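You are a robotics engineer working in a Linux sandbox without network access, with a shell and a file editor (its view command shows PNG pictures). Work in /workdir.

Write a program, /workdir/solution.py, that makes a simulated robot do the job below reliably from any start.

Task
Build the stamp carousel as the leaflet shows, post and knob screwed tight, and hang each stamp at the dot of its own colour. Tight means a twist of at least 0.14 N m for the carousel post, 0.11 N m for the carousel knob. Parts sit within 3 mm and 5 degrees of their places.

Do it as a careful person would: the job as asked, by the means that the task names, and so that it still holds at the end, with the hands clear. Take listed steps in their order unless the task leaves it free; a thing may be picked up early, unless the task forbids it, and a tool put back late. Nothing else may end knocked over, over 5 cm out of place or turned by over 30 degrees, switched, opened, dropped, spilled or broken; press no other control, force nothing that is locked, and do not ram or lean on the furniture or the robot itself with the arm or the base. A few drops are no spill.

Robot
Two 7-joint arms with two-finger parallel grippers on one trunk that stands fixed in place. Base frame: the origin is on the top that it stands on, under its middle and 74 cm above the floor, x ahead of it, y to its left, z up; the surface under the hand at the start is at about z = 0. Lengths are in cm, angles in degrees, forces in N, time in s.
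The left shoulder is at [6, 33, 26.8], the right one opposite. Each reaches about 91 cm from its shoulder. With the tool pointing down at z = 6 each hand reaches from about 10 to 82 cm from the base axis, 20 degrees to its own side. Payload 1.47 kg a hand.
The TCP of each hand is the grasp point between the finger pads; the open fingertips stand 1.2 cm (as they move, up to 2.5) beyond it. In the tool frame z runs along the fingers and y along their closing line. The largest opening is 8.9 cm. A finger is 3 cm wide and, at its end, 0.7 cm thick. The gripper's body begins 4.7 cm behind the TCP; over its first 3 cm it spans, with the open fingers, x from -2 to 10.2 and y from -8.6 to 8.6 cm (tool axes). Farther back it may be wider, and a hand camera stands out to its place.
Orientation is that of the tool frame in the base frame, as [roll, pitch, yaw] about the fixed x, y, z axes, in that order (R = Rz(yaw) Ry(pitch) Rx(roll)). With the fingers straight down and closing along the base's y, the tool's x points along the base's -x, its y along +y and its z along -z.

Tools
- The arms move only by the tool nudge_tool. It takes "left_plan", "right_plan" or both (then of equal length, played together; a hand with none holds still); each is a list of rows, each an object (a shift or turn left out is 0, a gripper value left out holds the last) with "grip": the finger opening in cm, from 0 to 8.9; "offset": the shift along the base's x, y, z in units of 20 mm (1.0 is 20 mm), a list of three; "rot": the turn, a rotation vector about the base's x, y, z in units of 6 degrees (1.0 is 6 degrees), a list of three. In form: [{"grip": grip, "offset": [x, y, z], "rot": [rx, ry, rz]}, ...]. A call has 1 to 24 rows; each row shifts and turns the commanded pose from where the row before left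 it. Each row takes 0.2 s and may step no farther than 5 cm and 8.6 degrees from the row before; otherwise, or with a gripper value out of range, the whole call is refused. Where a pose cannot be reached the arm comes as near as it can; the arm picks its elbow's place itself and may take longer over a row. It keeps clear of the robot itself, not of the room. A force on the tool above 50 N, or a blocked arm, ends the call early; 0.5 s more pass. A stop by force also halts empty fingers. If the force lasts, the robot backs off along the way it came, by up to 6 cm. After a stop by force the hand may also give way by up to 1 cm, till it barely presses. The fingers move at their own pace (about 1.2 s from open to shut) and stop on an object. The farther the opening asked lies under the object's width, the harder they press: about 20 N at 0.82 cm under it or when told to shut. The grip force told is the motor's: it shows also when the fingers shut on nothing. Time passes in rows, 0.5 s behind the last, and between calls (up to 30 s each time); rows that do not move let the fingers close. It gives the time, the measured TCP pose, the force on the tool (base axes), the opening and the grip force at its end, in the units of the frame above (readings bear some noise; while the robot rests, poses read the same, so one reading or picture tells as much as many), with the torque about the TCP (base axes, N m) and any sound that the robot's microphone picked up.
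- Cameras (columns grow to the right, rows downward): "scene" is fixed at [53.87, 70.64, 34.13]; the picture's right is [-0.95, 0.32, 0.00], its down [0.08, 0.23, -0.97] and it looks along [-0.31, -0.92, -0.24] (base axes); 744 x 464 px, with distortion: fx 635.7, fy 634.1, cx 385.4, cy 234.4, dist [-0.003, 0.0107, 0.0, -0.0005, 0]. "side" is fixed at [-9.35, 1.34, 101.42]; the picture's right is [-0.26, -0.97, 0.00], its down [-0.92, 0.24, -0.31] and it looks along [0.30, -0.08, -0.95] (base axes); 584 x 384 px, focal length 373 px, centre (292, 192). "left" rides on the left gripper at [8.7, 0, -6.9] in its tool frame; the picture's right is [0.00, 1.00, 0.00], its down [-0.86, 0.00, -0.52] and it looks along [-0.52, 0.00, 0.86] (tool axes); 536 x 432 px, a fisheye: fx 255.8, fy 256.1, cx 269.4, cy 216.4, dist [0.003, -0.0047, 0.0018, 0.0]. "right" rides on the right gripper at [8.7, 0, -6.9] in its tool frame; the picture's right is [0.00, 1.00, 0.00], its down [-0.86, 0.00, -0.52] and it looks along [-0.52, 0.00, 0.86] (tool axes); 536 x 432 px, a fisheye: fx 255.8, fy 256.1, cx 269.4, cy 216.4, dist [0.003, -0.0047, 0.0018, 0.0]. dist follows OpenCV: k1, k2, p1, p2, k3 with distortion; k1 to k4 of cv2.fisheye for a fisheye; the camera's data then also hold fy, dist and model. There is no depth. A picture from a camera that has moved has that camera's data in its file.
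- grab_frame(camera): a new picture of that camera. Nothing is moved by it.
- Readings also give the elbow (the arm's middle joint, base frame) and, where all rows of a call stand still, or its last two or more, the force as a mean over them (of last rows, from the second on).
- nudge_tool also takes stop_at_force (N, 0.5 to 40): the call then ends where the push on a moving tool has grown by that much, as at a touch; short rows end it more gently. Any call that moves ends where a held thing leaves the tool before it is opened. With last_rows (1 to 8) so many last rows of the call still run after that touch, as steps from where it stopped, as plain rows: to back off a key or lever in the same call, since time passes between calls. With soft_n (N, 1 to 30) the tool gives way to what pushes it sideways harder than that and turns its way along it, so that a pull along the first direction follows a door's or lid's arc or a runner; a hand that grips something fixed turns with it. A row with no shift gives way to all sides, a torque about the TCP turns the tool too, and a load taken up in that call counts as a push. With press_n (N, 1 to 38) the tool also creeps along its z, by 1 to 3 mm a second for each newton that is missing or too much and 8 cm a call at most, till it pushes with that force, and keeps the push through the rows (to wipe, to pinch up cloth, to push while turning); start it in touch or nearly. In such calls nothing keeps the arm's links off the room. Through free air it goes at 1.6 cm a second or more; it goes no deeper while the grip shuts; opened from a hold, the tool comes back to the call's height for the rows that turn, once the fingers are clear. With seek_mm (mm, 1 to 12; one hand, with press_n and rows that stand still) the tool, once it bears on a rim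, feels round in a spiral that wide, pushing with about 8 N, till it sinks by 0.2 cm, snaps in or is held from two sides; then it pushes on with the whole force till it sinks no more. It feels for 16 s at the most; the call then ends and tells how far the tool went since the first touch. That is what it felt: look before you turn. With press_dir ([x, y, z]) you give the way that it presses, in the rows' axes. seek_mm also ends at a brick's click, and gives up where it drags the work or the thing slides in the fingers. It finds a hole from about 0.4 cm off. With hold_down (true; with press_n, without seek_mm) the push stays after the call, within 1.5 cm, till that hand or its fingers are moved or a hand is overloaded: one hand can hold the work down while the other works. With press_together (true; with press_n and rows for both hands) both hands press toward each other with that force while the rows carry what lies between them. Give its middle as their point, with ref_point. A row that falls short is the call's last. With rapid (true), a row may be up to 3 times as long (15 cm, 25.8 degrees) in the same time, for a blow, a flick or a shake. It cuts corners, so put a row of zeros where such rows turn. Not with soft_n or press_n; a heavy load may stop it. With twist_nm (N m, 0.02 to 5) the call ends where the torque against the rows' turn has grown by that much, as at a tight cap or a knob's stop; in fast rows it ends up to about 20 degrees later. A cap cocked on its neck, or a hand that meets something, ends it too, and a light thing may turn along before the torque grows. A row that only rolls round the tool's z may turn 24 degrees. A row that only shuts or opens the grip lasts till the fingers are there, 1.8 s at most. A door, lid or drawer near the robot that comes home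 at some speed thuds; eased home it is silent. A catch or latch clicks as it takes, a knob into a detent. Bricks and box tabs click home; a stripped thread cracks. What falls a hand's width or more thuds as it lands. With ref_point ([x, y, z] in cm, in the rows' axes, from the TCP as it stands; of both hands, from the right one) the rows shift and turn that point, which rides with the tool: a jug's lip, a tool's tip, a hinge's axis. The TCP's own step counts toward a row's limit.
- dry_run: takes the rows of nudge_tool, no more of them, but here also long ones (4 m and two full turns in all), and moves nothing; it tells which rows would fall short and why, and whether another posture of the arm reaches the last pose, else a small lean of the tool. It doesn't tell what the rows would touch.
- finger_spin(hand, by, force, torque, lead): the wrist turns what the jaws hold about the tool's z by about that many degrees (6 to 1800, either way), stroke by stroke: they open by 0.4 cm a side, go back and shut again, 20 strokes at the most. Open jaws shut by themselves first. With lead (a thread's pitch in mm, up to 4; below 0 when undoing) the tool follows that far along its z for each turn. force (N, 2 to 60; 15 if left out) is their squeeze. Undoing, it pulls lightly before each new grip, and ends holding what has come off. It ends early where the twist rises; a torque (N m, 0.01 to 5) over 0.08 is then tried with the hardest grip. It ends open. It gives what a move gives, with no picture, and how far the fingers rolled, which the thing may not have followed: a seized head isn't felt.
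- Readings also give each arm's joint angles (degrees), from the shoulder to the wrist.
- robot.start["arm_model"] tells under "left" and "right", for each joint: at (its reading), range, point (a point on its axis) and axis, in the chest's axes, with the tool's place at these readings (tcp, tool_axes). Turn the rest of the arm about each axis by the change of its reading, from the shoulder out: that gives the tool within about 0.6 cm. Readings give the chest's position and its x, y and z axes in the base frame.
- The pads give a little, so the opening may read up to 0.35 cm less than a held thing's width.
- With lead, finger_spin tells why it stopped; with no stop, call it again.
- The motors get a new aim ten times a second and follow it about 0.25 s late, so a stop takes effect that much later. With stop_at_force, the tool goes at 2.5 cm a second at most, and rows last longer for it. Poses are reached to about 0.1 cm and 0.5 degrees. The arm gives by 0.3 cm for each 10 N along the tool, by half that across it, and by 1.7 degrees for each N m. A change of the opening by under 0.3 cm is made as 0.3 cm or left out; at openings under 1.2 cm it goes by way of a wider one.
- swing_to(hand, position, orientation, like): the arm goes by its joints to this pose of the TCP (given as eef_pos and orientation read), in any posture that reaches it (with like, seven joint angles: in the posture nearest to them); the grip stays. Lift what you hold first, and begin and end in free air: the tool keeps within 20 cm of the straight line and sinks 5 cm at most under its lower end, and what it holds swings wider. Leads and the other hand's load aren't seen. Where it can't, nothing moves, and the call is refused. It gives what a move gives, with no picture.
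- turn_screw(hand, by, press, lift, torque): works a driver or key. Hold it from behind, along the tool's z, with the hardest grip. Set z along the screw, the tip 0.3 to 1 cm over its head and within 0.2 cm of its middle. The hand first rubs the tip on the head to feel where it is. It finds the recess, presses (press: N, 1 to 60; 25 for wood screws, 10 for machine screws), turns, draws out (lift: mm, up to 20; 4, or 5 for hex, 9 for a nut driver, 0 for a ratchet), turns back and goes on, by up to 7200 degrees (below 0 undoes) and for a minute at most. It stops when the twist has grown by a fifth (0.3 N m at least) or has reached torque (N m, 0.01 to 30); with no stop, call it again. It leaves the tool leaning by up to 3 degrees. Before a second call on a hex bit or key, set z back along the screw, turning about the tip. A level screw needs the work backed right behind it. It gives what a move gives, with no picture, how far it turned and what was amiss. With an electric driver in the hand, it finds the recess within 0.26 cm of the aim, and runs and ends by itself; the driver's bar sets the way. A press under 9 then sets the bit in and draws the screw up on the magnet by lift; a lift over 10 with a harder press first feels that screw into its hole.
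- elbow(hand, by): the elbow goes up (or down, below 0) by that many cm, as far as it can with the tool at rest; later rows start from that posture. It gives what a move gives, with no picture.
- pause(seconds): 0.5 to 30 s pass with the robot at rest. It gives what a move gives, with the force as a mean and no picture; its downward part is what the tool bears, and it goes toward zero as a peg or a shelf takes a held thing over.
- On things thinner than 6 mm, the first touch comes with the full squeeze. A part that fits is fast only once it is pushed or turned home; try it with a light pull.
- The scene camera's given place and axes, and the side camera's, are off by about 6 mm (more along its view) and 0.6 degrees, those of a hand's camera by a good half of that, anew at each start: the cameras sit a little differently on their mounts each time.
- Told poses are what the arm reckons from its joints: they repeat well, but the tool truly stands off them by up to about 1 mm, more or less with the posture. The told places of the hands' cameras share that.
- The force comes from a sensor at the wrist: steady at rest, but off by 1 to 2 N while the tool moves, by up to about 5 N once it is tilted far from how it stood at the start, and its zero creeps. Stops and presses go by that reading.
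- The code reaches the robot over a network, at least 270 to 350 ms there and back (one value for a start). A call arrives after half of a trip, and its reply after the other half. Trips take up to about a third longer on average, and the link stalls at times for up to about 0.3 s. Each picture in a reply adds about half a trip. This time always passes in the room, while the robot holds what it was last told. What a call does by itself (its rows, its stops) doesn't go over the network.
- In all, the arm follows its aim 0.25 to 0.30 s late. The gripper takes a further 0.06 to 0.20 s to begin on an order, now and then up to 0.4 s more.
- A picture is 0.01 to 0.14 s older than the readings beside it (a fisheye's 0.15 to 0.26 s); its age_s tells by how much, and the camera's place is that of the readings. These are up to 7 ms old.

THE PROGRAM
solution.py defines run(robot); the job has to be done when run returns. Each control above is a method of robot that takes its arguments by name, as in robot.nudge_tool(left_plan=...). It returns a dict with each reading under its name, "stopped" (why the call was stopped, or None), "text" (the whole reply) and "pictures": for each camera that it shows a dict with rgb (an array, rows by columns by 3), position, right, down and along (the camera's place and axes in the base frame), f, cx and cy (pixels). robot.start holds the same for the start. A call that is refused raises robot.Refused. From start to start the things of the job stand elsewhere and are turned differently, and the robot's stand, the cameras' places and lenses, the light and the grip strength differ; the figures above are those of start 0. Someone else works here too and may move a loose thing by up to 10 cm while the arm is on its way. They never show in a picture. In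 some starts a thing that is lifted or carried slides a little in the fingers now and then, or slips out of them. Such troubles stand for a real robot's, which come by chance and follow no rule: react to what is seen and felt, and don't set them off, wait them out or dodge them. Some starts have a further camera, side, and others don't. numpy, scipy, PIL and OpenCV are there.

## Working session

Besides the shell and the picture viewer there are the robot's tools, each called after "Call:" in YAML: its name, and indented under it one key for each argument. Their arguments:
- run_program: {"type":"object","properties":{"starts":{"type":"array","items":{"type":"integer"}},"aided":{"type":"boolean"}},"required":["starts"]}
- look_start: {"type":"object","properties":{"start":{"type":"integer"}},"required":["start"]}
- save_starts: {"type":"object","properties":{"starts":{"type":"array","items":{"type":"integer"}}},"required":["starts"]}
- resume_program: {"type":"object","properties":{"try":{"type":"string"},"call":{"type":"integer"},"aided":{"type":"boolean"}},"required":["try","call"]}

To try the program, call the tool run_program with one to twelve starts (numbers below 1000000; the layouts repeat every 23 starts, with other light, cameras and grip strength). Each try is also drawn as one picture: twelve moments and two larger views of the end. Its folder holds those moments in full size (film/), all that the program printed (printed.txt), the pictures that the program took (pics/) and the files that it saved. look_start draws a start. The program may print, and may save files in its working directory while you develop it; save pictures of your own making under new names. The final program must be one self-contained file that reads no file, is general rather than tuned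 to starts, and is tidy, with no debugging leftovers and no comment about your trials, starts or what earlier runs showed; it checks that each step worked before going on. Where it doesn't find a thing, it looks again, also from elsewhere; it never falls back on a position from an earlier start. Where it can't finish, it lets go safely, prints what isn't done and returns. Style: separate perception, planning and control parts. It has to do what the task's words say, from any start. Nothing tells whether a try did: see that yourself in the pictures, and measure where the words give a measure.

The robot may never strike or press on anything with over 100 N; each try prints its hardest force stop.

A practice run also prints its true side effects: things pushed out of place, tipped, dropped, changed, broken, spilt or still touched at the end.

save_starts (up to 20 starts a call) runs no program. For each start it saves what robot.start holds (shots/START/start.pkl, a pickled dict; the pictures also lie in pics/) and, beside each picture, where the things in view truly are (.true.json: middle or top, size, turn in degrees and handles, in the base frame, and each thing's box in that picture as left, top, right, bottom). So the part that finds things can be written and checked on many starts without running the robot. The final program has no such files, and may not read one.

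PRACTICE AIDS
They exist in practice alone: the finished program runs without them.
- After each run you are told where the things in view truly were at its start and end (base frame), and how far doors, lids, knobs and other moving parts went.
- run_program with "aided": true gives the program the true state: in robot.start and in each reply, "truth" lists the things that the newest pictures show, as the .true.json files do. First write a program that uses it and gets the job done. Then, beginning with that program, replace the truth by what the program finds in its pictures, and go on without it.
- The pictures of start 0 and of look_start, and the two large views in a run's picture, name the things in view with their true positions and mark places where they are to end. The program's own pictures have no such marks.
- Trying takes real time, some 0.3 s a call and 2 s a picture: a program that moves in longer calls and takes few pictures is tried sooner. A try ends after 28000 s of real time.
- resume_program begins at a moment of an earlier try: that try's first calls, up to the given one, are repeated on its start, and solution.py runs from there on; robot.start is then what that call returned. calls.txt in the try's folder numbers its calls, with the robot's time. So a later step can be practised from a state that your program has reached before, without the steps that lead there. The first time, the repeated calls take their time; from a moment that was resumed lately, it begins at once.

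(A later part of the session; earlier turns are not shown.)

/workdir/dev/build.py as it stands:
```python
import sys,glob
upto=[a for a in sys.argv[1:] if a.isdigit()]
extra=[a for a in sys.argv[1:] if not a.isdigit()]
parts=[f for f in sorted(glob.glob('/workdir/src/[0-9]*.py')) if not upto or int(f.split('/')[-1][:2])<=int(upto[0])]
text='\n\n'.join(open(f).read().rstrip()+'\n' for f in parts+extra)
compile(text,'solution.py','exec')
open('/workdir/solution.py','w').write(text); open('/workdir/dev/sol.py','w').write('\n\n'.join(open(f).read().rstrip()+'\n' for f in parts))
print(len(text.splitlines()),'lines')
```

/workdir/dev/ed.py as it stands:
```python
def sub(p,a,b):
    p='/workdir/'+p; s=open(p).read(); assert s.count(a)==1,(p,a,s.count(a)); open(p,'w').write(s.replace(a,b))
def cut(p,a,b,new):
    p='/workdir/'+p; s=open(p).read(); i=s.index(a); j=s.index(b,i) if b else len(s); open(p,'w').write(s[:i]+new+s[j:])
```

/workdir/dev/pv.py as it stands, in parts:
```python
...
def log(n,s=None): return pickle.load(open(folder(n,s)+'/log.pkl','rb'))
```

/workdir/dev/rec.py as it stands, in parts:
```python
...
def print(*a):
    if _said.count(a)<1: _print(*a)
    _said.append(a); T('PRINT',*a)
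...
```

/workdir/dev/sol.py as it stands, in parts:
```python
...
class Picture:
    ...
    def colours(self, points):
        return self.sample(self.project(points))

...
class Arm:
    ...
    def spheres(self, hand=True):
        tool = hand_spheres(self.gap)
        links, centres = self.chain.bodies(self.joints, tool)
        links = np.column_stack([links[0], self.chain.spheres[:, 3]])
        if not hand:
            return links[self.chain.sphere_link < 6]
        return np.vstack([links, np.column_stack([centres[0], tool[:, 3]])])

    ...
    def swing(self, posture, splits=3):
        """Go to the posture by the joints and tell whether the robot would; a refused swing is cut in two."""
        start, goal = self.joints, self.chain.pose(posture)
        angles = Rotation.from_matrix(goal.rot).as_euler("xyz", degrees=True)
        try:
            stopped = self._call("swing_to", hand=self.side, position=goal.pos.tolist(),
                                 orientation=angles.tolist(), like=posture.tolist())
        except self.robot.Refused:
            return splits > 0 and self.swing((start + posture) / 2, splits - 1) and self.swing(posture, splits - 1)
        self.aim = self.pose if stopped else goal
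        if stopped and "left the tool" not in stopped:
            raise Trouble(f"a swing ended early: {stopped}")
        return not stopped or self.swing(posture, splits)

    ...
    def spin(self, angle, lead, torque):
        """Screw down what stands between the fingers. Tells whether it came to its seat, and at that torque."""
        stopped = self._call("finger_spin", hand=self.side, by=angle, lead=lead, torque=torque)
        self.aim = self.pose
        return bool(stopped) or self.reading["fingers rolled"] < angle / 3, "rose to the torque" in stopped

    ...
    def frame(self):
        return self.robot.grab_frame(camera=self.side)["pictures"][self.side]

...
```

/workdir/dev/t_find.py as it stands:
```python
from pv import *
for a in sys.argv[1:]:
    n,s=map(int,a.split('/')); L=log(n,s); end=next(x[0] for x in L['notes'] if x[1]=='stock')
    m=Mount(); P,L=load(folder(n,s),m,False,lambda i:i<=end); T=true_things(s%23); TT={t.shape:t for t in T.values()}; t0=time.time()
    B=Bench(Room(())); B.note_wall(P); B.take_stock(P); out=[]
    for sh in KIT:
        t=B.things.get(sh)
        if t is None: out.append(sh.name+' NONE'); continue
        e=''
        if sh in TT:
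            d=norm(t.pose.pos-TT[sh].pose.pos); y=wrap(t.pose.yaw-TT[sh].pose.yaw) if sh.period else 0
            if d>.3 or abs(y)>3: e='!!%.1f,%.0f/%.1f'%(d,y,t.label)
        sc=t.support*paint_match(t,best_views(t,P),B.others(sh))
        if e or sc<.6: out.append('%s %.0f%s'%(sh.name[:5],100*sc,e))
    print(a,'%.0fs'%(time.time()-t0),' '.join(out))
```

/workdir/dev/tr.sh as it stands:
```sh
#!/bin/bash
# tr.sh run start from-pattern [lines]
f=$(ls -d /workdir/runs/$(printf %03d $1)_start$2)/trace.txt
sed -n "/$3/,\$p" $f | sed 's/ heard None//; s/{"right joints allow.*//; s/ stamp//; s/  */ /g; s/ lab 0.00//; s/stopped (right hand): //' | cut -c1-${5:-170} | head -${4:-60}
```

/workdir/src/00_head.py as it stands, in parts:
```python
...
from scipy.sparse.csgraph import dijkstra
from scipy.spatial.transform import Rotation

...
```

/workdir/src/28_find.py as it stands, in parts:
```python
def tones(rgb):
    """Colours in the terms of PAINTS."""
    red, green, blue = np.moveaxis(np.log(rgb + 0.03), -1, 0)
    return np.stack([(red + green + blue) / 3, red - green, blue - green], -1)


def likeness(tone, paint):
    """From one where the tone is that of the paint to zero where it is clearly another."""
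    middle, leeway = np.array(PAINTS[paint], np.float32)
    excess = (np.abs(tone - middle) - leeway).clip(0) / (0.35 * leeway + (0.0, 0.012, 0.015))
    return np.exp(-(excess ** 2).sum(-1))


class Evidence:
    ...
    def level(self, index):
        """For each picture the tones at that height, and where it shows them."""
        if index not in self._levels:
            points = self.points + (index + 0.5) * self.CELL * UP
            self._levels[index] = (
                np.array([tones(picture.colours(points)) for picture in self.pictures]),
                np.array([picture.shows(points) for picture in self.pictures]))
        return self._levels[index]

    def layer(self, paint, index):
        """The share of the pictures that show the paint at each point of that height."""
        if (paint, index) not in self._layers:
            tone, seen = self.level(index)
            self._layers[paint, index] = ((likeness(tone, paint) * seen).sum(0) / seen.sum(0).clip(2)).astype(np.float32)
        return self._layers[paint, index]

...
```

```bash
cd /workdir && grep -E "wrench|refit foot" runs/034_start39/trace.txt | sed 's/.*refit foot.*/\n|/; s/.*wrench//; s/  */ /g' | awk '{printf "%s %s (%s %s %s); ", $1,$2,$4,$5,$6} /\|/{print ""}' | sed 's/[][]//g' | cut -c1-700; cd dev; python3 judge.py 34 2>&1 | tail -3; python3 - <<'E'
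from pv import *
L=log(34,39)
for i,(n,k,c) in enumerate(L['calls'],1):
    if 84<i<112 or 222<i<262:
        if n=='pause' or 'grip' in str(k): print(i,n,c['right_eef_pos'],c['right_orientation'],c['right_finger_gap'],c['right_finger_force'],c['right_moment'],[t['yaw'] for t in c.get('truth') or [] if 'foot' in t['name']])
E
```

```text
  (  ); |  (  ); 
  (  ); |  (  ); 
0.084 0.083 (0.3 0.4 0.1); 0.114 0.082 (0. 0.4 0.3); 0.126 0.104 (0.1 0.7 0.1); 0.136 0.125 (0.4 0.6 0.); 0.133 0.101 (0.1 0.1 0.); 0.163 0.113 (0.2 0.4 0.3); 0.158 0.166 (0. 1.5 0.3); 0.043 0.014 (-0.8 2.3 0.8); 0.046 0.046 ( 0.9 3.7); 0.009 -0.001 (-0.4 3.6 1.1); 0.083 0.052 (0.4 3.5 0.6); 0.054 0.035 (1.2 3.1 0.7);   (  ); |  (  ); 
0.147 0.124 (0.7 0.2 0.); 0.191 0.145 ( 0.6 0.6); 0.178 0.147 (-2. 1.3 0.8); 0.201 0.142 (0.1 0.4 0.1); 0.221 0.158 (1. 0.6 0.); 0.224 0.184 ( 0.3 0.5); 0.219 0.197 ( 0.8 0.7); 0.152 0.122 (-0.2 1. 0.3); 0.163 0.142 (-0.2 0.9 -0.4); 0.156 0.135 ( 0.6 0.4); 0.052 0.004 (0. 1.5 0.2); 0.091 0.070 (1.9 4. 0.5);   (  ); |  (  ); 
0.197 0.165 (-0.5 1.8 0.7); 0.157 0.148 (-2.3 1.4 1.); 0.158 0.127 (-2.6 1.4 0.4); 0.090 0.072 (-0.5 1.1 0.7); 0.060 0.050 (-0.3 3.2 0.6); 0.069 0.028 (-0.8 3.8 0.4); 0.159 0.109 (-0.4 3.8 0.7); 0.140 0.130 (0. 4. 0.7); 0.138 0.108 (-0.4 3.8 0.5); 0.108 0.078 (-0.2 3.5 0.6); 0.135 0.104 ( 0.8 5.6); 0.116 0.096 (1.4 5.8 0.);   (  ); |  (  ); 
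0.189 0.164 (0.1 0.8 0.5); 0.189 0.160 (-0.2 0.2 0.); 0.075 0.075 (-0.6 1.9 1.2); 0.049 0.025 (-1.8 3.4 1.7); 0.040 0.060 (-0.8 3.7 1.2); 0.095 0.084 (-1.6 3.2 1.1); 0.048 0.038 (-0.9 3.3 1.2); 0.057 0.026 (-1.1 3. 0.6); -0.010 -0.029 (-1.8 2.9 0.8); 0.034 0.015 (0.7 3.4 0.4); -0.041 -0.039 (0.2 3.6 0.3); -0.026 -0.055 (-1.2 4.1 1.1);   (  ); |  (  ); 
  (  ); |  (  ); 
0.228 0.206 (-0.1 1.3 0.4); 0.222 0.193 (0.2 0.5 0.); 0.127 0.117 (-0.5 2.2 0.5); 0.124 0.101 (-1.4 4.1 0.7); 0.095 0.085 (-0.3 4.3 0.7); 0.193 0.163 (-0.9 4.7 0.3); 0.103 0.092 (-0.4 4. 0.3); 0.115 0.082 (-0.3 0.9 -0.2); 0.147 0.109 (-0.1 -0.1 -0.4); 0.133 0.112 (-0.5 1.5 0.3); 0.062 0.052 ( 0.8 2.9); 0.098 0.067 ( 1.4 4.1);   (  ); |  (  ); 
0.166 0.133 (-0.3 0.9 0.3); 0.165 0.163 (-2.6 1. 0.8); 0.091 0.063 (-0.5 1.2 -0.1); 0.068 0.070 (-0.9 3.5 0.7); -0.010 -0.010 (-0.6 3.4 0.5); 0.036 0.026 (-1.4 3.3 0.9); 0.018 -0.013 (-0.7 2.9 0.8); 0.056 0.045 (-1. 2.8 0.6); -0.008 -0.007 (0.3 3. 0.3); 0.020 -0.010 ( 0.3 2.3); -0.025 -0.025 (-0.8 -0.1 0.1); -0.077 -0.087 (-0.4 1.9 0.8);   (  ); |  (  ); 
0.167 0.137 (0.6 1.3 0.4); 0.165 0.125 (-0.2 1.7 0.1); 0.222 0.200 (-1.8 1.9 1.3); 0.113 0.043 (0.3 0.5 0.5); 0.119 0.089 (-0.1 3. 0.9); 0.095 0.095 (-2.7 1.6 1.1); 0.169 0.118 (-0.8 4. 0.4); 0.190 0.160 (-0.6 4.5 0.5); 0.185 0.166 (-1. 4.2 0.3); 0.118 0.088 (-0.5 4.1 0.2); 0.058 0.050 (0.2 4.1 0.4); 0.067 0.059 ( 0.5 3.8);   (  ); |  (  ); 
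0.251 0.237 (-0.4 1.8 0.4);   (  ); |  (  ); 
    L=pickle.load(open(d+'/log.pkl','rb')); T={}
                  ~~~~^^^^^^^^^^^^^^^^^^^
FileNotFoundError: [Errno 2] No such file or directory: '/workdir/runs/034_start24/log.pkl'
87 nudge_tool [36.28, -25.86, 6.3] [179.9, 45.9, -44.9] 2.48 20.7 [-0.13, -0.06, 0.06] [-96.0]
89 pause [36.26, -25.87, 6.3] [179.9, 45.9, -46.9] 2.48 20.4 [-0.11, -0.08, 0.1] [-96.0]
91 pause [36.25, -25.89, 6.3] [179.9, 45.9, -49.1] 2.48 21.1 [-0.11, -0.11, 0.1] [-96.0]
93 pause [36.23, -25.9, 6.3] [179.9, 45.9, -51.0] 2.48 21.3 [-0.11, -0.09, 0.12] [-96.0]
95 pause [36.23, -25.92, 6.3] [179.9, 45.9, -52.8] 2.48 20.7 [-0.11, -0.09, 0.14] [-96.0]
97 pause [36.21, -25.93, 6.3] [179.9, 45.9, -54.7] 2.48 21.0 [-0.06, -0.08, 0.12] [-96.0]
99 pause [36.2, -25.95, 6.3] [179.9, 45.9, -56.7] 2.48 20.8 [-0.12, -0.11, 0.13] [-96.0]
101 pause [36.17, -25.94, 6.29] [179.9, 45.9, -58.6] 2.48 21.1 [-0.12, -0.13, 0.18] [-96.0]
103 pause [36.13, -25.91, 6.29] [179.8, 45.9, -60.8] 2.48 21.2 [-0.17, -0.11, 0.03] [-96.0]
105 pause [36.09, -25.88, 6.3] [-180.0, 45.9, -62.7] 2.48 21.1 [-0.05, -0.16, 0.05] [-96.0]
107 pause [36.09, -25.91, 6.3] [-180.0, 46.1, -64.6] 2.48 21.0 [-0.04, -0.14, 0.01] [-96.0]
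109 pause [36.06, -25.92, 6.29] [-179.7, 46.3, -66.3] 2.48 21.0 [-0.15, -0.21, 0.06] [-96.0]
111 pause [36.05, -25.93, 6.29] [-179.7, 46.0, -68.5] 2.48 20.6 [-0.04, -0.15, 0.04] [-96.0]
223 pause [41.34, -30.91, 13.3] [-179.9, 45.9, -44.9] 4.12 0.1 [-0.17, -0.14, 0.03] [-96.0]
227 nudge_tool [36.26, -25.89, 6.32] [-179.8, 45.8, -44.9] 2.48 21.1 [-0.08, -0.1, 0.01] [-96.0]
229 pause [36.23, -25.85, 6.32] [-179.8, 45.8, -46.6] 2.48 21.0 [-0.14, -0.09, 0.23] [-96.0]
231 pause [36.22, -25.86, 6.32] [-179.8, 45.9, -48.2] 2.48 21.0 [-0.18, -0.14, 0.22] [-96.0]
233 pause [36.17, -25.82, 6.33] [-179.9, 45.9, -50.7] 2.48 20.5 [-0.14, -0.12, 0.14] [-96.0]
235 pause [36.16, -25.83, 6.33] [179.9, 46.3, -52.9] 2.48 20.7 [-0.11, -0.11, 0.12] [-96.0]
237 pause [36.15, -25.84, 6.33] [-179.9, 46.5, -54.5] 2.48 21.3 [-0.03, -0.13, 0.1] [-96.0]
239 pause [36.12, -25.83, 6.33] [180.0, 46.4, -56.9] 2.48 20.7 [-0.08, -0.07, 0.18] [-96.0]
241 pause [36.1, -25.88, 6.31] [-179.6, 46.2, -58.4] 2.48 20.6 [-0.05, -0.13, 0.11] [-96.0]
243 pause [36.11, -25.92, 6.31] [-179.7, 46.2, -60.4] 2.48 20.6 [-0.14, -0.17, 0.11] [-96.0]
245 pause [36.13, -25.94, 6.3] [-180.0, 45.9, -62.6] 2.48 20.4 [-0.17, -0.17, 0.14] [-96.0]
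247 pause [36.1, -25.93, 6.3] [180.0, 45.9, -64.6] 2.48 21.0 [-0.16, -0.2, 0.14] [-96.0]
249 pause [36.04, -25.91, 6.33] [-179.8, 46.0, -66.7] 2.48 20.5 [-0.12, -0.2, 0.07] [-96.0]
251 pause [36.01, -25.89, 6.33] [-179.7, 46.1, -68.6] 2.48 20.5 [-0.17, -0.13, 0.08] [-96.0]
252 nudge_tool [36.01, -25.88, 6.32] [-179.7, 46.1, -68.6] 4.08 0.1 [-0.21, -0.17, -0.08] [-96.0]
255 pause [41.23, -30.92, 13.28] [180.0, 45.9, -45.3] 4.08 0.0 [-0.23, -0.06, 0.12] [-96.0]
259 nudge_tool [36.25, -25.86, 6.34] [-180.0, 45.9, -44.8] 2.48 21.1 [-0.13, -0.1, 0.04] [-96.0]
261 pause [36.22, -25.85, 6.34] [-179.9, 46.0, -46.4] 2.48 20.5 [-0.12, -0.09, 0.25] [-96.0]
```

```bash
cd /workdir/dev; cat > t_wr.py <<'E'
from pv import *
for a in sys.argv[1:]:
    n,s=map(int,a.split('/')); L=log(n,s)
    m=[(x[0],x[2]) for x in L['notes'] if x[1]=='state']; k=[w for _,w in m].index('screw the post tight'); lo,hi=m[k][0],m[k+1][0]
    print(a,end=' ')
    for i,(nm,kw,c) in enumerate(L['calls'],1):
        if lo<i<=min(hi+1,lo+48) and 'right_moment' in c:
            tag={'pause':'p','grab_frame':'f','swing_to':'s','finger_spin':'S'}.get(nm,'G' if 'grip' in str(kw) else '')
            print('%s%d'%(tag,round(100*c['right_moment'][2])),end=' ')
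    print()
E
python3 t_wr.py 34/39 34/25 34/26 34/27 34/31 34/32 34/33 34/35 34/36 34/37 34/41; python3 - <<'E'
from pv import *
L=log(34,39)
for i,(n,k,c) in enumerate(L['calls'],1):
    if 251<i<265: print(i,n,c['right_eef_pos'],c['right_orientation'],c['right_finger_gap'],c['right_contact_force'],c['right_moment'],[x for x in c if 'mean' in x])
E
```

```text
34/39 S0 S0 1 G1 s1 s3 p2 4 5 G6 10 p10 13 p10 14 p12 15 p14 15 p12 18 p13 17 p18 6 p3 5 p5 2 p1 9 p6 6 p4 G-10 -14 s3 p2 5 3 G1 16 p14 21 p16 20 
34/25 S0 S0 0 G-1 s2 s-4 p-1 -1 2 G3 12 p12 11 p12 11 p10 14 p14 18 p15 20 p19 16 p15 22 p19 25 p18 23 p20 G0 -2 
34/26 S0 S1 0 G0 s0 s-1 p2 0 -1 G-2 11 p9 12 p10 12 p11 12 p11 15 p11 16 p15 20 p17 22 p18 18 p18 20 p16 9 p11 19 p17 G-4 -7 s-4 p-4 -4 -3 G-8 18 p16 G-4 -3 
34/27 S0 S0 -1 G-1 s-1 s1 p1 -4 1 G-6 15 p16 16 p16 16 p15 18 p14 20 p18 22 p22 G1 -1 
34/31 S0 S1 0 G0 s1 s-3 p-2 3 -1 G1 9 p5 7 p6 13 p10 14 p12 16 p11 19 p17 23 p16 21 p14 25 p17 25 p21 G1 0 
34/32 S1 S1 0 G1 s-10 s-3 p-9 -8 -9 G-12 -1 p0 0 p0 2 p-3 5 p3 6 p5 7 p6 -1 p-1 -5 p-8 2 p3 9 p8 10 p8 4 p0 G-14 -15 s-8 p-7 -7 -7 G-4 -2 p-2 7 p3 5 
34/33 S0 S0 0 G0 s-1 s-1 p-1 2 2 G0 8 p6 10 p9 11 p8 16 p15 14 p12 16 p16 18 p15 18 p16 22 p18 G-1 1 
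34/35 S1 S0 0 G1 s5 s8 p10 6 10 G5 16 p15 18 p19 23 p19 25 p21 27 p28 30 p29 13 p14 25 p20 24 p25 27 p25 30 p30 G6 6 
34/36 S0 S-1 -1 G-1 s-4 s-7 p-6 -6 -4 G-6 11 p16 G-3 -4 
34/37 S1 S1 -1 G1 s0 s2 p3 9 6 G9 9 p11 12 p8 16 p13 16 p18 19 p17 21 p20 23 p20 27 p26 G3 -3 
34/41 S1 S0 1 G1 s0 s-1 p-1 -4 -3 G-4 7 p5 9 p9 10 p9 11 p10 13 p13 15 p13 14 p12 15 p12 17 p16 15 p15 16 p16 19 p15 G-5 -4 s-3 p-3 0 0 G1 13 p9 16 p17 19 
252 nudge_tool [36.01, -25.88, 6.32] [-179.7, 46.1, -68.6] 4.08 [-1.8, 2.2, -0.3] [-0.21, -0.17, -0.08] ['left_mean force', 'right_mean force']
253 nudge_tool [37.84, -30.71, 11.2] [-179.7, 46.1, -68.7] 4.08 [-2.1, 2.2, -0.4] [-0.2, -0.2, -0.11] []
254 swing_to [41.26, -30.9, 13.25] [179.9, 45.9, -45.2] 4.08 [-1.0, 2.3, -0.2] [-0.23, -0.07, 0.12] []
255 pause [41.23, -30.92, 13.28] [180.0, 45.9, -45.3] 4.08 [-0.9, 2.3, -0.2] [-0.23, -0.06, 0.12] ['left_mean force', 'right_mean force']Traceback (most recent call last):
  File "<stdin>", line 4, in <module>
KeyError: 'right_eef_pos'
```

```bash
cd /workdir; cat src/52_world.py; cat dev/t_why.py
```

```text
class Obstacles:
    """Distances from points to the room, to the rest of the robot and to what stands on the table."""
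    TALLEST, UNSEEN = 21.0, 19.0

    def __init__(self, bench, robot, ignoring=()):
        self.room, self.clutter = bench.room, bench.clutter
        self.barrels = barrels_of(bench.others(*ignoring))
        self.spheres = robot

    def to_room(self, points):
        return self.room.distance(points)

    def to_robot(self, points):
        return sphere_distance(points, self.spheres)

    def to_things(self, points):
        """Before the table has been surveyed, all space near it counts as taken."""
        if not self.clutter:
            return points[..., 2] - self.UNSEEN
        distance = points[..., 2] - self.TALLEST
        low = distance < 9.0
        distance[low] = np.minimum(barrel_distance(points[low], self.barrels), self.clutter.distance(points[low]) - 0.5)
        return distance


def sphere_distance(points, spheres):
    """Distance from each point to the nearest of the spheres."""
    squared = (points ** 2).sum(-1)[..., None] - 2 * points @ spheres[:, :3].T + (spheres[:, :3] ** 2).sum(1)
    return (np.sqrt(squared.clip(0)) - spheres[:, 3]).min(-1)


class Planner:
    """Finds postures and ways for one arm among given obstacles.

    All clearances are counted beyond the margins below, so zero is just acceptable. The margins
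    are eased by a share for a move that was already planned once and may now be a little different.
    Poses near the shunned ones, where the hand has failed before, are not offered again.
    """
    ROOM_MARGIN = 1.5
    ROBOT_MARGIN = 0.8
    THING_MARGIN = 0.3
    OWN_MARGIN = 2.4
    JOINT_MARGIN = 7.0
    KEEP_OUT = keep_out()

    def __init__(self, chain, obstacles, tool_spheres, rng, ease, shunned):
        self.chain, self.obstacles, self.tool, self.rng = chain, obstacles, tool_spheres, rng
        self.strictness, self.shunned = 1.0 - ease, shunned

    def _outer_clearance(self, centres, radii):
        return (np.minimum.reduce([self.obstacles.to_things(centres) - self.THING_MARGIN * self.strictness,
                                   self.obstacles.to_room(centres) - self.ROOM_MARGIN * self.strictness,
                                   self.obstacles.to_robot(centres) - self.ROBOT_MARGIN * self.strictness])
                - radii).min(-1)

    def _over_table(self, centres):
        """The fingers may come right down to the table; the rest of the hand keeps off it."""
        radii = self.tool[:, 3]
        return (centres[..., 2] - radii + np.where(radii < 0.6, 1.5, -0.5)).min(-1)

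    def tool_clearance(self, poses):
        """Clearance of the hand alone on straight moves through the poses, which needs no posture."""
        centres = np.array([pose(self.tool[:, :3]) for pose, _ in walk(poses)])
        own = (sphere_distance(centres, self.KEEP_OUT) - self.tool[:, 3]).min()
        return min(own, self._outer_clearance(centres, self.tool[:, 3]).min(), self._over_table(centres).min())

    def clearance(self, q):
        """Clearance of whole postures."""
        link, radii = self.chain.sphere_link, self.chain.spheres[:, 3]
        arm, tool = self.chain.bodies(q, self.tool)
        moving = link >= 2
        result = np.minimum.reduce([
            self._outer_clearance(arm[:, moving], radii[moving]), (arm[..., 2] - radii)[:, moving].min(1) - 1.0,
            self._outer_clearance(tool, self.tool[:, 3]), (tool[..., 2] - self.tool[:, 3]).min(1) + 0.3])
        margins = np.where(link <= 2, self.OWN_MARGIN, self.ROBOT_MARGIN)
        for near, far, far_radii in ((link <= 4, tool, self.tool[:, 3]),
                                     (link <= 2, arm[:, link >= 5], radii[link >= 5])):
            a = arm[:, near]
            squared = ((a ** 2).sum(-1)[:, :, None] + (far ** 2).sum(-1)[:, None]
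                       - 2 * a @ far.transpose(0, 2, 1))
            apart = np.sqrt(squared.clip(0)) - (radii + margins)[near, None] - far_radii
            result = np.minimum(result, apart.min((1, 2)))
        return result

    def postures(self, poses, now, count=48):
        """Postures for poses[0] from which the tool can go straight on through the other poses.

        Returns (cost, posture) pairs, the best first.
        """
        q = np.vstack([now, self.chain.seeds(poses[0].pos, count, self.rng)])
        first, good = self.chain.solve(q, poses[0].pos, poses[0].rot)
        least_slack = self.JOINT_MARGIN * self.strictness
        first = first[good & (self.chain.slack(first) > least_slack)]
        q, room, slack = first, np.full(len(first), 5.0), self.chain.slack(first)
        strain = np.zeros(len(first))
        for pose, length in walk(poses):
            if not len(q):
                return []
            before = q
            q, good = self.chain.solve(q, pose.pos, pose.rot, rounds=6)
            room = np.minimum(room, self.clearance(q))
            slack = np.minimum(slack, self.chain.slack(q))
            strain = np.maximum(strain, np.abs(q - before).max(1) / max(length, 1.0))
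            good &= (room > 0) & (slack > least_slack) & (strain * self.strictness < 9.0)
            first, q, room, slack, strain = (a[good] for a in (first, q, room, slack, strain))
        if not len(q):
            return []
        elbow = self.chain.bodies(first, self.tool)[0][:, self.chain.sphere_link >= 2]
        radii = self.chain.spheres[self.chain.sphere_link >= 2, 3]
        elbow_room = (np.minimum(self.obstacles.to_room(elbow), self.obstacles.to_robot(elbow)) - radii).min(1)
        cost = (joint_distance(first, now) / 150 + (6 - elbow_room).clip(0) / 2 + (25 - slack).clip(0) / 12
                + (2 - room).clip(0) / 2 + strain / 6 + (np.abs(first[:, 1]) - 55).clip(0) / 20
                + (np.abs(first[:, 4]) - 80).clip(0) / 60 + (20 - first[:, 5]).clip(0, 20) / 15)
        return [(cost[i], first[i]) for i in np.argsort(cost)]

    def roomiest(self, start, goals, now):
        """The first goal that the tool can go straight to from the present posture, else the least cramped one.

        Returns it with its clearance; the tight place that the tool sets out from isn't counted.
        """
        def room(goal):
            q, least = now, self.tool_clearance([start.toward(goal, 0.3), goal])
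            for pose, _ in walk([start.toward(goal, 0.3), goal]):
                q, good = self.chain.solve(q, pose.pos, pose.rot, rounds=8)
                least = min(least, self.clearance(q)[0], self.chain.slack(q)[0] / 10 - 0.4) if good[0] else -9.0
            return least

        return max(((goal, room(goal)) for goal in goals), key=lambda pair: min(pair[1], 0))

    def choices(self, options, now, enough=4):
        """Turn options (cost, poses, tag) into choices (cost, posture, tag), the best first."""
        weighed, found = [], []
        for cost, poses, tag in options:
            room = self.tool_clearance(poses)
            if room > 0 and all(pose_distance(pose, bad) > 3.0 for pose in poses for bad in self.shunned):
                turning = norm(rotvec(poses[0].rot @ self.chain.pose(now).rot.T))
                weighed.append((cost + max(1.5 - room, 0) + turning / 500, cost, poses, tag))
        for weight, cost, poses, tag in sorted(weighed, key=lambda option: option[0]):
            found += [(cost + effort, posture, tag) for effort, posture in self.postures(poses, now)[:2]]
            if len(found) >= 2 * enough and min(choice[0] for choice in found) < weight + 4.0:
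                break
        return sorted(found, key=lambda choice: choice[0])

    def _leg_is_clear(self, a, b, least):
        """Whether a swing keeps its distance; near its ends it needs no more than they have."""
        count = int(joint_distance(a, b) / 2.0) + 3
        q = np.linspace(a, b, count)
        clear = self.clearance(q)
        travelled = np.linspace(0, joint_distance(a, b), count)
        wanted = np.minimum.reduce([np.full(count, least), clear[0] - 0.2 + travelled / 12,
                                    clear[-1] - 0.2 + travelled[::-1] / 12])
        return bool((clear >= wanted).all())

    def _stopovers(self, start, goal, least, count):
        """Postures straight above start and goal, and round those between them with the tool to any side."""
        rng, tries = self.rng, 5 * count
        seeds = start + rng.uniform(-0.4, 1.4, (tries, 1)).clip(0, 1) * (goal - start)
        spread = rng.uniform(0.2, 1.0, (tries, 1))
        shifts = spread * rng.uniform((-24, -24, -4), (24, 24, 26), (tries, 3))
        seeds[:8], spread[:8], shifts[:8] = [start, goal] * 4, 0, np.repeat([4, 8, 14, 22], 2)[:, None] * UP
        seeds[:, 6] += rng.normal(0, 50, tries) * spread[:, 0] ** 2
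        pos, rot = self.chain.tools(seeds)
        q, good = self.chain.solve(seeds + spread * rng.normal(0, 20, seeds.shape), pos + shifts, rot, 10)
        q = q[good & (self.chain.slack(q) > self.JOINT_MARGIN) & (np.abs(q[:, (1, 5)]) > (3, 12)).all(1)]
        return q[self.clearance(q) > least + 0.3][:count] if len(q) else q

    def way(self, start, goal):
        """Postures to swing through from start to goal, or None. Roomy, short and low ways are preferred."""
        return self._way(start, goal, 2.0, 80) or self._way(start, goal, 1.0, 140)

    def _way(self, start, goal, least, count):
        if self._leg_is_clear(start, goal, least):
            return self._legs(start, goal)
        nodes = np.vstack([start, goal, self._stopovers(start, goal, least, count)])
        heights = self.chain.tools(nodes)[0][:, 2]
        costs = joint_distance(nodes[:, None], nodes) + heights[:, None] + heights
        is_clear = functools.cache(lambda i, j: self._leg_is_clear(nodes[i], nodes[j], least))
        for _ in range(4 * count):
            route, following = [0], dijkstra(costs, indices=1, return_predecessors=True)[1]
            if following[0] < 0:
                break
            while route[-1] != 1:
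                route.append(following[route[-1]])
            legs = list(zip(route, route[1:]))
            blocked = next((leg for leg in legs if not is_clear(*leg)), None)
            if not blocked:
                return [stop for i, j in legs for stop in self._legs(nodes[i], nodes[j])]
            costs[blocked] = costs[blocked[::-1]] = np.inf
            costs[list(blocked)] += 15
        return None

    def _legs(self, a, b):
        """Cut a swing into legs on which the tool stays near the straight line."""
        path = np.array([self.chain.pose(q).pos for q in np.linspace(a, b, 9)])
        bow = norm(path - np.linspace(path[0], path[-1], 9)).max()
        sag = min(path[0, 2], path[-1, 2]) - path[:, 2].min()
        if bow < 10 and sag < 2:
            return [b]
        return self._legs(a, (a + b) / 2) + self._legs((a + b) / 2, b)


def joint_distance(a, b):
    return norm((a - b) * np.array([1.0, 1.0, 0.8, 0.9, 0.6, 0.6, 0.3]))


def pose_distance(a, b):
    """Length of a straight move, with six degrees counted as one centimetre."""
    return max(norm(a.pos - b.pos), norm(rotvec(a.rot @ b.rot.T)) / 6)


def walk(poses, spacing=2.5):
    """Closely spaced poses along straight moves, each with the length of its step."""
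    yield poses[0], 0.0
    for a, b in zip(poses, poses[1:]):
        count = max(1, int(np.ceil(pose_distance(a, b) / spacing)))
        for i in range(1, count + 1):
            yield a.toward(b, i / count), pose_distance(a, b) / count
from t_plan import *
def why(b,sh):
    B=b.bench; t=B.things[sh]; ex=exits(t,B,b.hand.obstacles([sh]))
    print(sh.name,t.pose.pos,'wall %.0f'%B.room.walls[0].distance(t.pose.pos),'exits',len(ex),[len(e) for e in ex[:2]],'near',[(o.shape.name[:5],round(norm(o.pose.pos-t.pose.pos))) for o in B.others(sh) if norm(o.pose.pos-t.pose.pos)<16],'clutter %.1f'%B.clutter.distance(t.middle[None])[0])
    for H in (b.right,b.left):
        pl=H.planner(sh.handle.width+1.7,[sh]); G=grasps(t,replace(sh.handle,leans=(0,-20,20,-40,40,-55,55,70,-70,85)))
        if H is b.left: s=b.right.arm.spheres(); pl.obstacles.spheres=np.vstack([fixtures(),s[:len(pl.chain.sphere_link)][pl.chain.sphere_link<1]])
        c=np.array([pl.tool_clearance(g.path(t)) for g in G]); out=[]
        for g in [G[i] for i in np.argsort(-c)[:60] if c[i]>0]:
            P=pl.postures(g.path(t),H.arm.joints)
            if P: out.append('%s %.1f/%.1f'%(desc(g),pl.tool_clearance(g.path(t)),P[0][0]))
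        print('   ',H.arm.side,'best tool %.2f n %d'%(c.max(),(c>0).sum()),len(out),out[:7])
def at(n,s,what):
    L=log(n,s); return restore(L,next(x[0] for x in L['notes'] if x[1]=='state' and what in x[2]))
if __name__=='__main__':
  for s,name in ((8,'white'),(10,'white'),(6,'brown')): why(at(24,s,name),BY[name+' stamp'])
```

```bash
cd /workdir; dev/tr.sh 34 41 "^.633. take" 60 190 | grep -v "mounted" | head -40
```

```text
[633] take blue [32.01 17.87 2.2 ] y0.0 t100.8 side -90 lean -90 w 2.2 exit 1
[640] inhand blue d [ 0.28 0.05 -0. ] [-5.25 0.27 0.3 ] sup 0.47
[642] ~ nudge_tool stopped in row 11 (right hand): the force on the tool changed by as mu [31.85, 23.87, 3.85] [0.3, 0.2, -0.8] {}
[642] release blue off [-0.07 0.05 0.88] F [ 0.3 0.2 -0.8]
[643] PRINT Trying to hang the blue: the arm has no free way there.
[647] refit blue True d [ 0.16 0.6 -0. ] yaw 1.4 tilt 100.8 sup 0.67 paint 0.91 lab 0.56
[647] take blue [32.16 18.58 2.2 ] y1.4 t100.8 side -90 lean -90 w 2.2 exit 1
[654] inhand blue d [ 0.08 0.03 -0. ] [ 0.64 0.61 -0.05] sup 0.60
[656] ~ nudge_tool stopped in row 21 (right hand): the force on the tool changed by as mu [32.07, 23.54, 3.08] [0.1, 0.1, 0.3] {}
[656] release blue off [ 0.02 -0.07 0.07] F [0.1 0.1 0.3]
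[657] PRINT Trying to hang the blue: the arm has no free way there.
[661] refit blue True d [ 0.02 -0. -0. ] yaw -0.1 tilt 100.8 sup 0.69 paint 0.99 lab 0.56
[661] take blue [32.02 17.98 2.2 ] y-0.1 t100.8 side -90 lean -90 w 2.2 exit 1
[668] inhand blue d [0.04 0.02 0. ] [ 1.23 0.13 -0.04] sup 0.58
[670] ~ nudge_tool stopped in row 23 (right hand): the force on the tool changed by as mu [32.01, 23.55, 3.06] [0.1, 0.2, 0.3] {}
[670] release blue off [-0.05 -0.04 0.04] F [0.1 0.2 0.3]
[671] PRINT Trying to hang the blue: the arm has no free way there.
[675] refit blue True d [-0.07 -0.05 -0. ] yaw -0.5 tilt 100.8 sup 0.66 paint 1.00 lab 0.56
[675] take blue [31.93 17.94 2.2 ] y-0.5 t100.8 side -90 lean -90 w 2.2 exit 1
[682] inhand blue d [0.02 0.03 0. ] [0.65 0.75 0.06] sup 0.62
[684] ~ nudge_tool stopped in row 23 (right hand): the force on the tool changed by as mu [32.05, 23.54, 3.09] [0.1, 0.1, 0.4] {}
[684] release blue off [ 0.02 -0.02 0.08] F [0.1 0.1 0.4]
[685] PRINT Trying to hang the blue: the arm has no free way there.
[685] ===== inspect the discs cpu 212 clock 1614.3
[707] ===== hang the blue cpu 215 clock 1651.8
[711] refit blue True d [-0.07 0.02 -0. ] yaw -0.5 tilt 100.8 sup 0.69 paint 0.97 lab 0.56
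[711] take blue [31.93 18. 2.2 ] y-0.5 t100.8 side -90 lean -90 w 2.2 exit 1
[718] inhand blue d [0.04 0.05 0. ] [0.5 0.75 0.09] sup 0.61
[720] ~ nudge_tool stopped in row 23 (right hand): the force on the tool changed by as mu [32.01, 23.55, 3.06] [0.2, 0.5, 0.4] {}
[720] release blue off [-0.05 -0.02 0.05] F [0.2 0.5 0.4]
[721] PRINT Trying to hang the blue: the arm has no free way there.
[725] refit blue True d [ 0.01 -0. -0. ] yaw 0.1 tilt 100.8 sup 0.73 paint 0.99 lab 0.56
[725] take blue [32.01 17.98 2.2 ] y0.1 t100.8 side -90 lean -90 w 2.2 exit 1
[732] inhand blue d [0.09 0.05 0. ] [1.03 1.03 0.02] sup 0.63
[734] ~ nudge_tool stopped in row 20 (right hand): the force on the tool changed by as mu [32.14, 23.56, 3.14] [0.2, 0.0, -0.5] {}
[734] release blue off [ 0.07 -0.05 0.11] F [ 0.2 0. -0.5]
[735] PRINT Trying to hang the blue: the arm has no free way there.
[739] refit blue True d [ 0.02 0.07 -0. ] yaw -0.8 tilt 100.8 sup 0.65 paint 0.99 lab 0.56
[739] take blue [32.02 18.06 2.2 ] y-0.8 t100.8 side -90 lean -90 w 2.2 exit 1
[746] inhand blue d [0.07 0.03 0. ] [ 0.57 1.05 -0.04] sup 0.67
```

```bash
cd /workdir; ls -l --time-style=full-iso runs/034_start24 runs/034_start25 | cut -c24-; cat /sys/fs/cgroup/memory.events /sys/fs/cgroup/memory.max /sys/fs/cgroup/memory.peak 2>/dev/null; free -m; df -h /workdir /tmp | tail -2; du -sh runs; dmesg 2>/dev/null | tail -3; for d in runs/0[23]*; do [ -f $d/log.pkl ] || echo nolog $d; done
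```

```text
t     806 1970-01-01 00:00:00.000000000 +0000 calls.txt
t    4096 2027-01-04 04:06:28.182306679 +0000 film
t 1362105 1970-01-01 00:00:00.000000000 +0000 film.png
t    4096 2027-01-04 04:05:26.335886952 +0000 pics
t       0 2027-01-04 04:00:21.910141160 +0000 printed.txt
t  123482 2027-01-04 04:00:21.624344865 +0000 solution.py
t     409 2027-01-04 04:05:26.570304080 +0000 trace.txt



t    15384 1970-01-01 00:00:00.000000000 +0000 calls.txt
t     4096 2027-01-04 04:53:46.450426392 +0000 film
t  1292829 1970-01-01 00:00:00.000000000 +0000 film.png
t 10662838 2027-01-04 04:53:05.026424645 +0000 log.pkl
t    12288 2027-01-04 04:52:54.661836422 +0000 pics
t      345 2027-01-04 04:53:05.026424645 +0000 printed.txt
t   123482 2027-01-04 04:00:22.962763903 +0000 solution.py
t    22163 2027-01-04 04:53:05.026424645 +0000 trace.txt
               total        used        free      shared  buff/cache   available
Mem:            3984         350        3422          13         440        3634
Swap:              0           0           0
/dev/vda        252G  4.3G   77G   6% /
/dev/vda        252G  4.3G   77G   6% /
2.8G	runs
nolog runs/025_start6
nolog runs/026_start6
nolog runs/027_start6
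nolog runs/028_start6
nolog runs/030_start6
nolog runs/034_start24
```

```bash
cd /workdir; for f in runs/02[4-9]*/trace.txt runs/03*/trace.txt; do grep -A4 "slipped out" $f | grep -E "slipped|stock" | sed "s/.*Trying to//; s/: the part slipped.*//; s/leaflet.*//; s/stock://; s/changed.*//" | tr '\n' ' ' | sed "s|^|${f:5:11}|; s/$/\n/" | cut -c1-220; done
```

```text
024_start0/ hang the grey stamp [796]  missing [] lying []  
024_start6/ hang the brown stamp [611]  missing ['teal stamp'] lying []  
029_start10 hang the orange stamp [305]  missing [] lying []  
029_start12 hang the purple stamp [217]  missing ['white stamp'] lying ['purple stamp']  
029_start16 hang the green stamp [336]  missing [] lying ['spacer']  
031_start2/ put the small disc on [386]  missing [] lying []  
031_start4/ hang the green stamp [344]  missing [] lying ['green stamp']   hang the green stamp [402]  missing [] lying ['green stamp']  [434]  missing [] lying ['green stamp']  
032_start11 hang the blue stamp [504]  missing [] lying ['blue stamp']   hang the purple stamp [599]  missing [] lying []   hang the black stamp [656]  missing [] lying []   hang the black stamp [693]  missing [] lying [
032_start15 hang the purple stamp [278]  missing [] lying ['purple stamp']   hang the blue stamp [545]  missing [] lying ['purple stamp', 'blue stamp']   hang the blue stamp [595]  missing [] lying ['purple stamp']   han
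032_start18 put the large disc on [182]  missing [] lying []  
032_start22 hang the white stamp [289]  missing [] lying ['white stamp']  
033_start28 hang the blue stamp [173]  missing [] lying []  
034_start25 put the large disc on [159]  missing [] lying []  
034_start27 hang the brown stamp [587]  missing [] lying ['brown stamp']  
034_start41 hang the blue stamp [256]  missing [] lying ['blue stamp']   hang the red stamp [496]  missing [] lying ['blue stamp']  
```

```bash
cd /workdir; cat > dev/e.py <<'E'
from ed import *
sub('src/28_find.py',"np.array([tones(picture.colours(points)) for picture in self.pictures]),","np.array([tones(picture.colours(points)) for picture in self.pictures], np.float16),")
sub('src/28_find.py',"""            self._layers[paint, index] = ((likeness(tone, paint) * seen).sum(0) / seen.sum(0).clip(2)).astype(np.float32)
""","""            share = (likeness(tone, paint) * seen).sum(0) / seen.sum(0).clip(2)
            self._layers[paint, index] = share.astype(np.float32)
""")
cut('src/52_world.py',"    squared = (points ** 2).sum(-1)[..., None] - 2 * points @ spheres","\n\nclass Planner","""    distances = cdist(points.reshape(-1, 3), spheres[:, :3])
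    distances -= spheres[:, 3]
    return distances.min(1).reshape(points.shape[:-1])
""")
sub('src/00_head.py',"from scipy.spatial.transform","from scipy.spatial.distance import cdist\nfrom scipy.spatial.transform")
E
cd dev && python3 e.py && cd .. && python3 dev/build.py dev/rec.py && cd dev && /usr/bin/time -v python3 t_find.py 34/41 2>&1 | grep -E "^34|Maximum res"; cd ..; dev/tr.sh 31 4 "hang the green stamp: the part" 40 200 | grep -v "mounted\|refit"
```

```text
2468 lines
[317] PRINT Trying to hang the green: the part slipped out of the fingers.
[344] stock: missing [] lying ['green'] changed [('green stamp', '[ 38.95 -43.78 0.95] y-79.7 t88.0')] leaflet 54.2
[348] take green [ 38.89 -43.57 0.95] y-80.5 t88.0 side 0 lean 75 w 4.0 exit 1
[356] inhand green d [ 0.2 0.04 -0.05] [ 0.22 -5.09 0.07] sup 0.54
[358] ~ nudge_tool stopped in row 21 (right hand): the force on the tool changed by as mu [32.01, 5.19, 3.16] [0.4, -0.7, 0.0] {}
[358] release green off [-0.04 0.04 0.19] F [ 0.4 -0.7 0. ]
[359] PRINT Trying to hang the green: the arm has no free way there.
[364] take green [31.98 5.55 0.95] y-90.1 t88.0 side 180 lean -45 w 2.2 exit 1
[369] REFUSED swing_to it found no way there; nothing moved
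[373] inhand green d [0.05 0.08 0.05] [-0.48 0.24 0.07] sup 0.71
[374] ~ nudge_tool stopped in row 4 (right hand): the held thing left the tool; the comma [33.43, 0.83, 12.37] [1.9, -0.7, 1.4] {}
[374] PRINT Trying to hang the green: the part slipped out of the fingers.
[402] stock: missing [] lying ['green'] changed [('brown stamp', '[ 42.26 -50.34 0. ] y177.0 t0.0'), ('green stamp', '[38.53 5.43 0.95] y-85.8 t88.0')] leaflet 54.2
[407] PRINT Trying to hang the green: the green stamp is no longer in its place.
[434] stock: missing [] lying ['green'] changed [] leaflet 54.2
[438] take green [38.43 5.33 0.95] y-86.4 t88.0 side 0 lean 105 w 2.2 exit 1
[445] inhand green d [-0.01 0.02 -0.01] [-0.1 -1.44 -0.13] sup 0.77
[447] ~ nudge_tool stopped in row 20 (right hand): the force on the tool changed by as mu [30.47, 3.77, 3.15] [1.2, -0.2, 1.2] {}
[447] release green off [-0.01 0.03 0.06] F [ 1.2 -0.2 1.2]
[448] PRINT Trying to hang the green: the arm has no free way there.
[452] take green [34.35 -0.04 0.95] y-45.1 t88.0 side 165 lean 75 w 2.2 exit 1
[461] inhand green d [-0.04 -0.01 0.01] [ 0.81 -0.59 -0.04] sup 0.63
[463] ~ nudge_tool stopped in row 22 (right hand): the force on the tool changed by as mu [26.3, 3.6, 5.78] [2.0, -1.1, 1.7] {}
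[463] release green off [-0.06 -0.03 -0.02] F [ 2. -1.1 1.7]
[464] PRINT Trying to hang the green: the arm has no free way there.
[465] ~ nudge_tool stopped in row 11 (right hand): the arm was blocked (hand on something [34.09, 1.75, 8.65] [2.0, -0.8, 1.1] {'the right wrist leant on something, up to 52 N': '', 'hardest press of 
[465] PRINT Trying to hang the green: a move ended early: stopped in row 11 (right hand): the arm was blocked (hand on something outside); the commanded pose is now the measured one.
[469] take green [23.76 4.15 0. ] y-1.5 t0.0 side 0 lean 0 w 2.2 exit 1
[477] inhand green d [ 0. 0.06 -0.12] [-0.2 0.59 -5.58] sup 0.55
[480] release green off [-0.01 0.02 0.03] F [ 0.3 -0.6 0.2]
[484] ===== hang the yellow cpu 114 clock 1206.8
```

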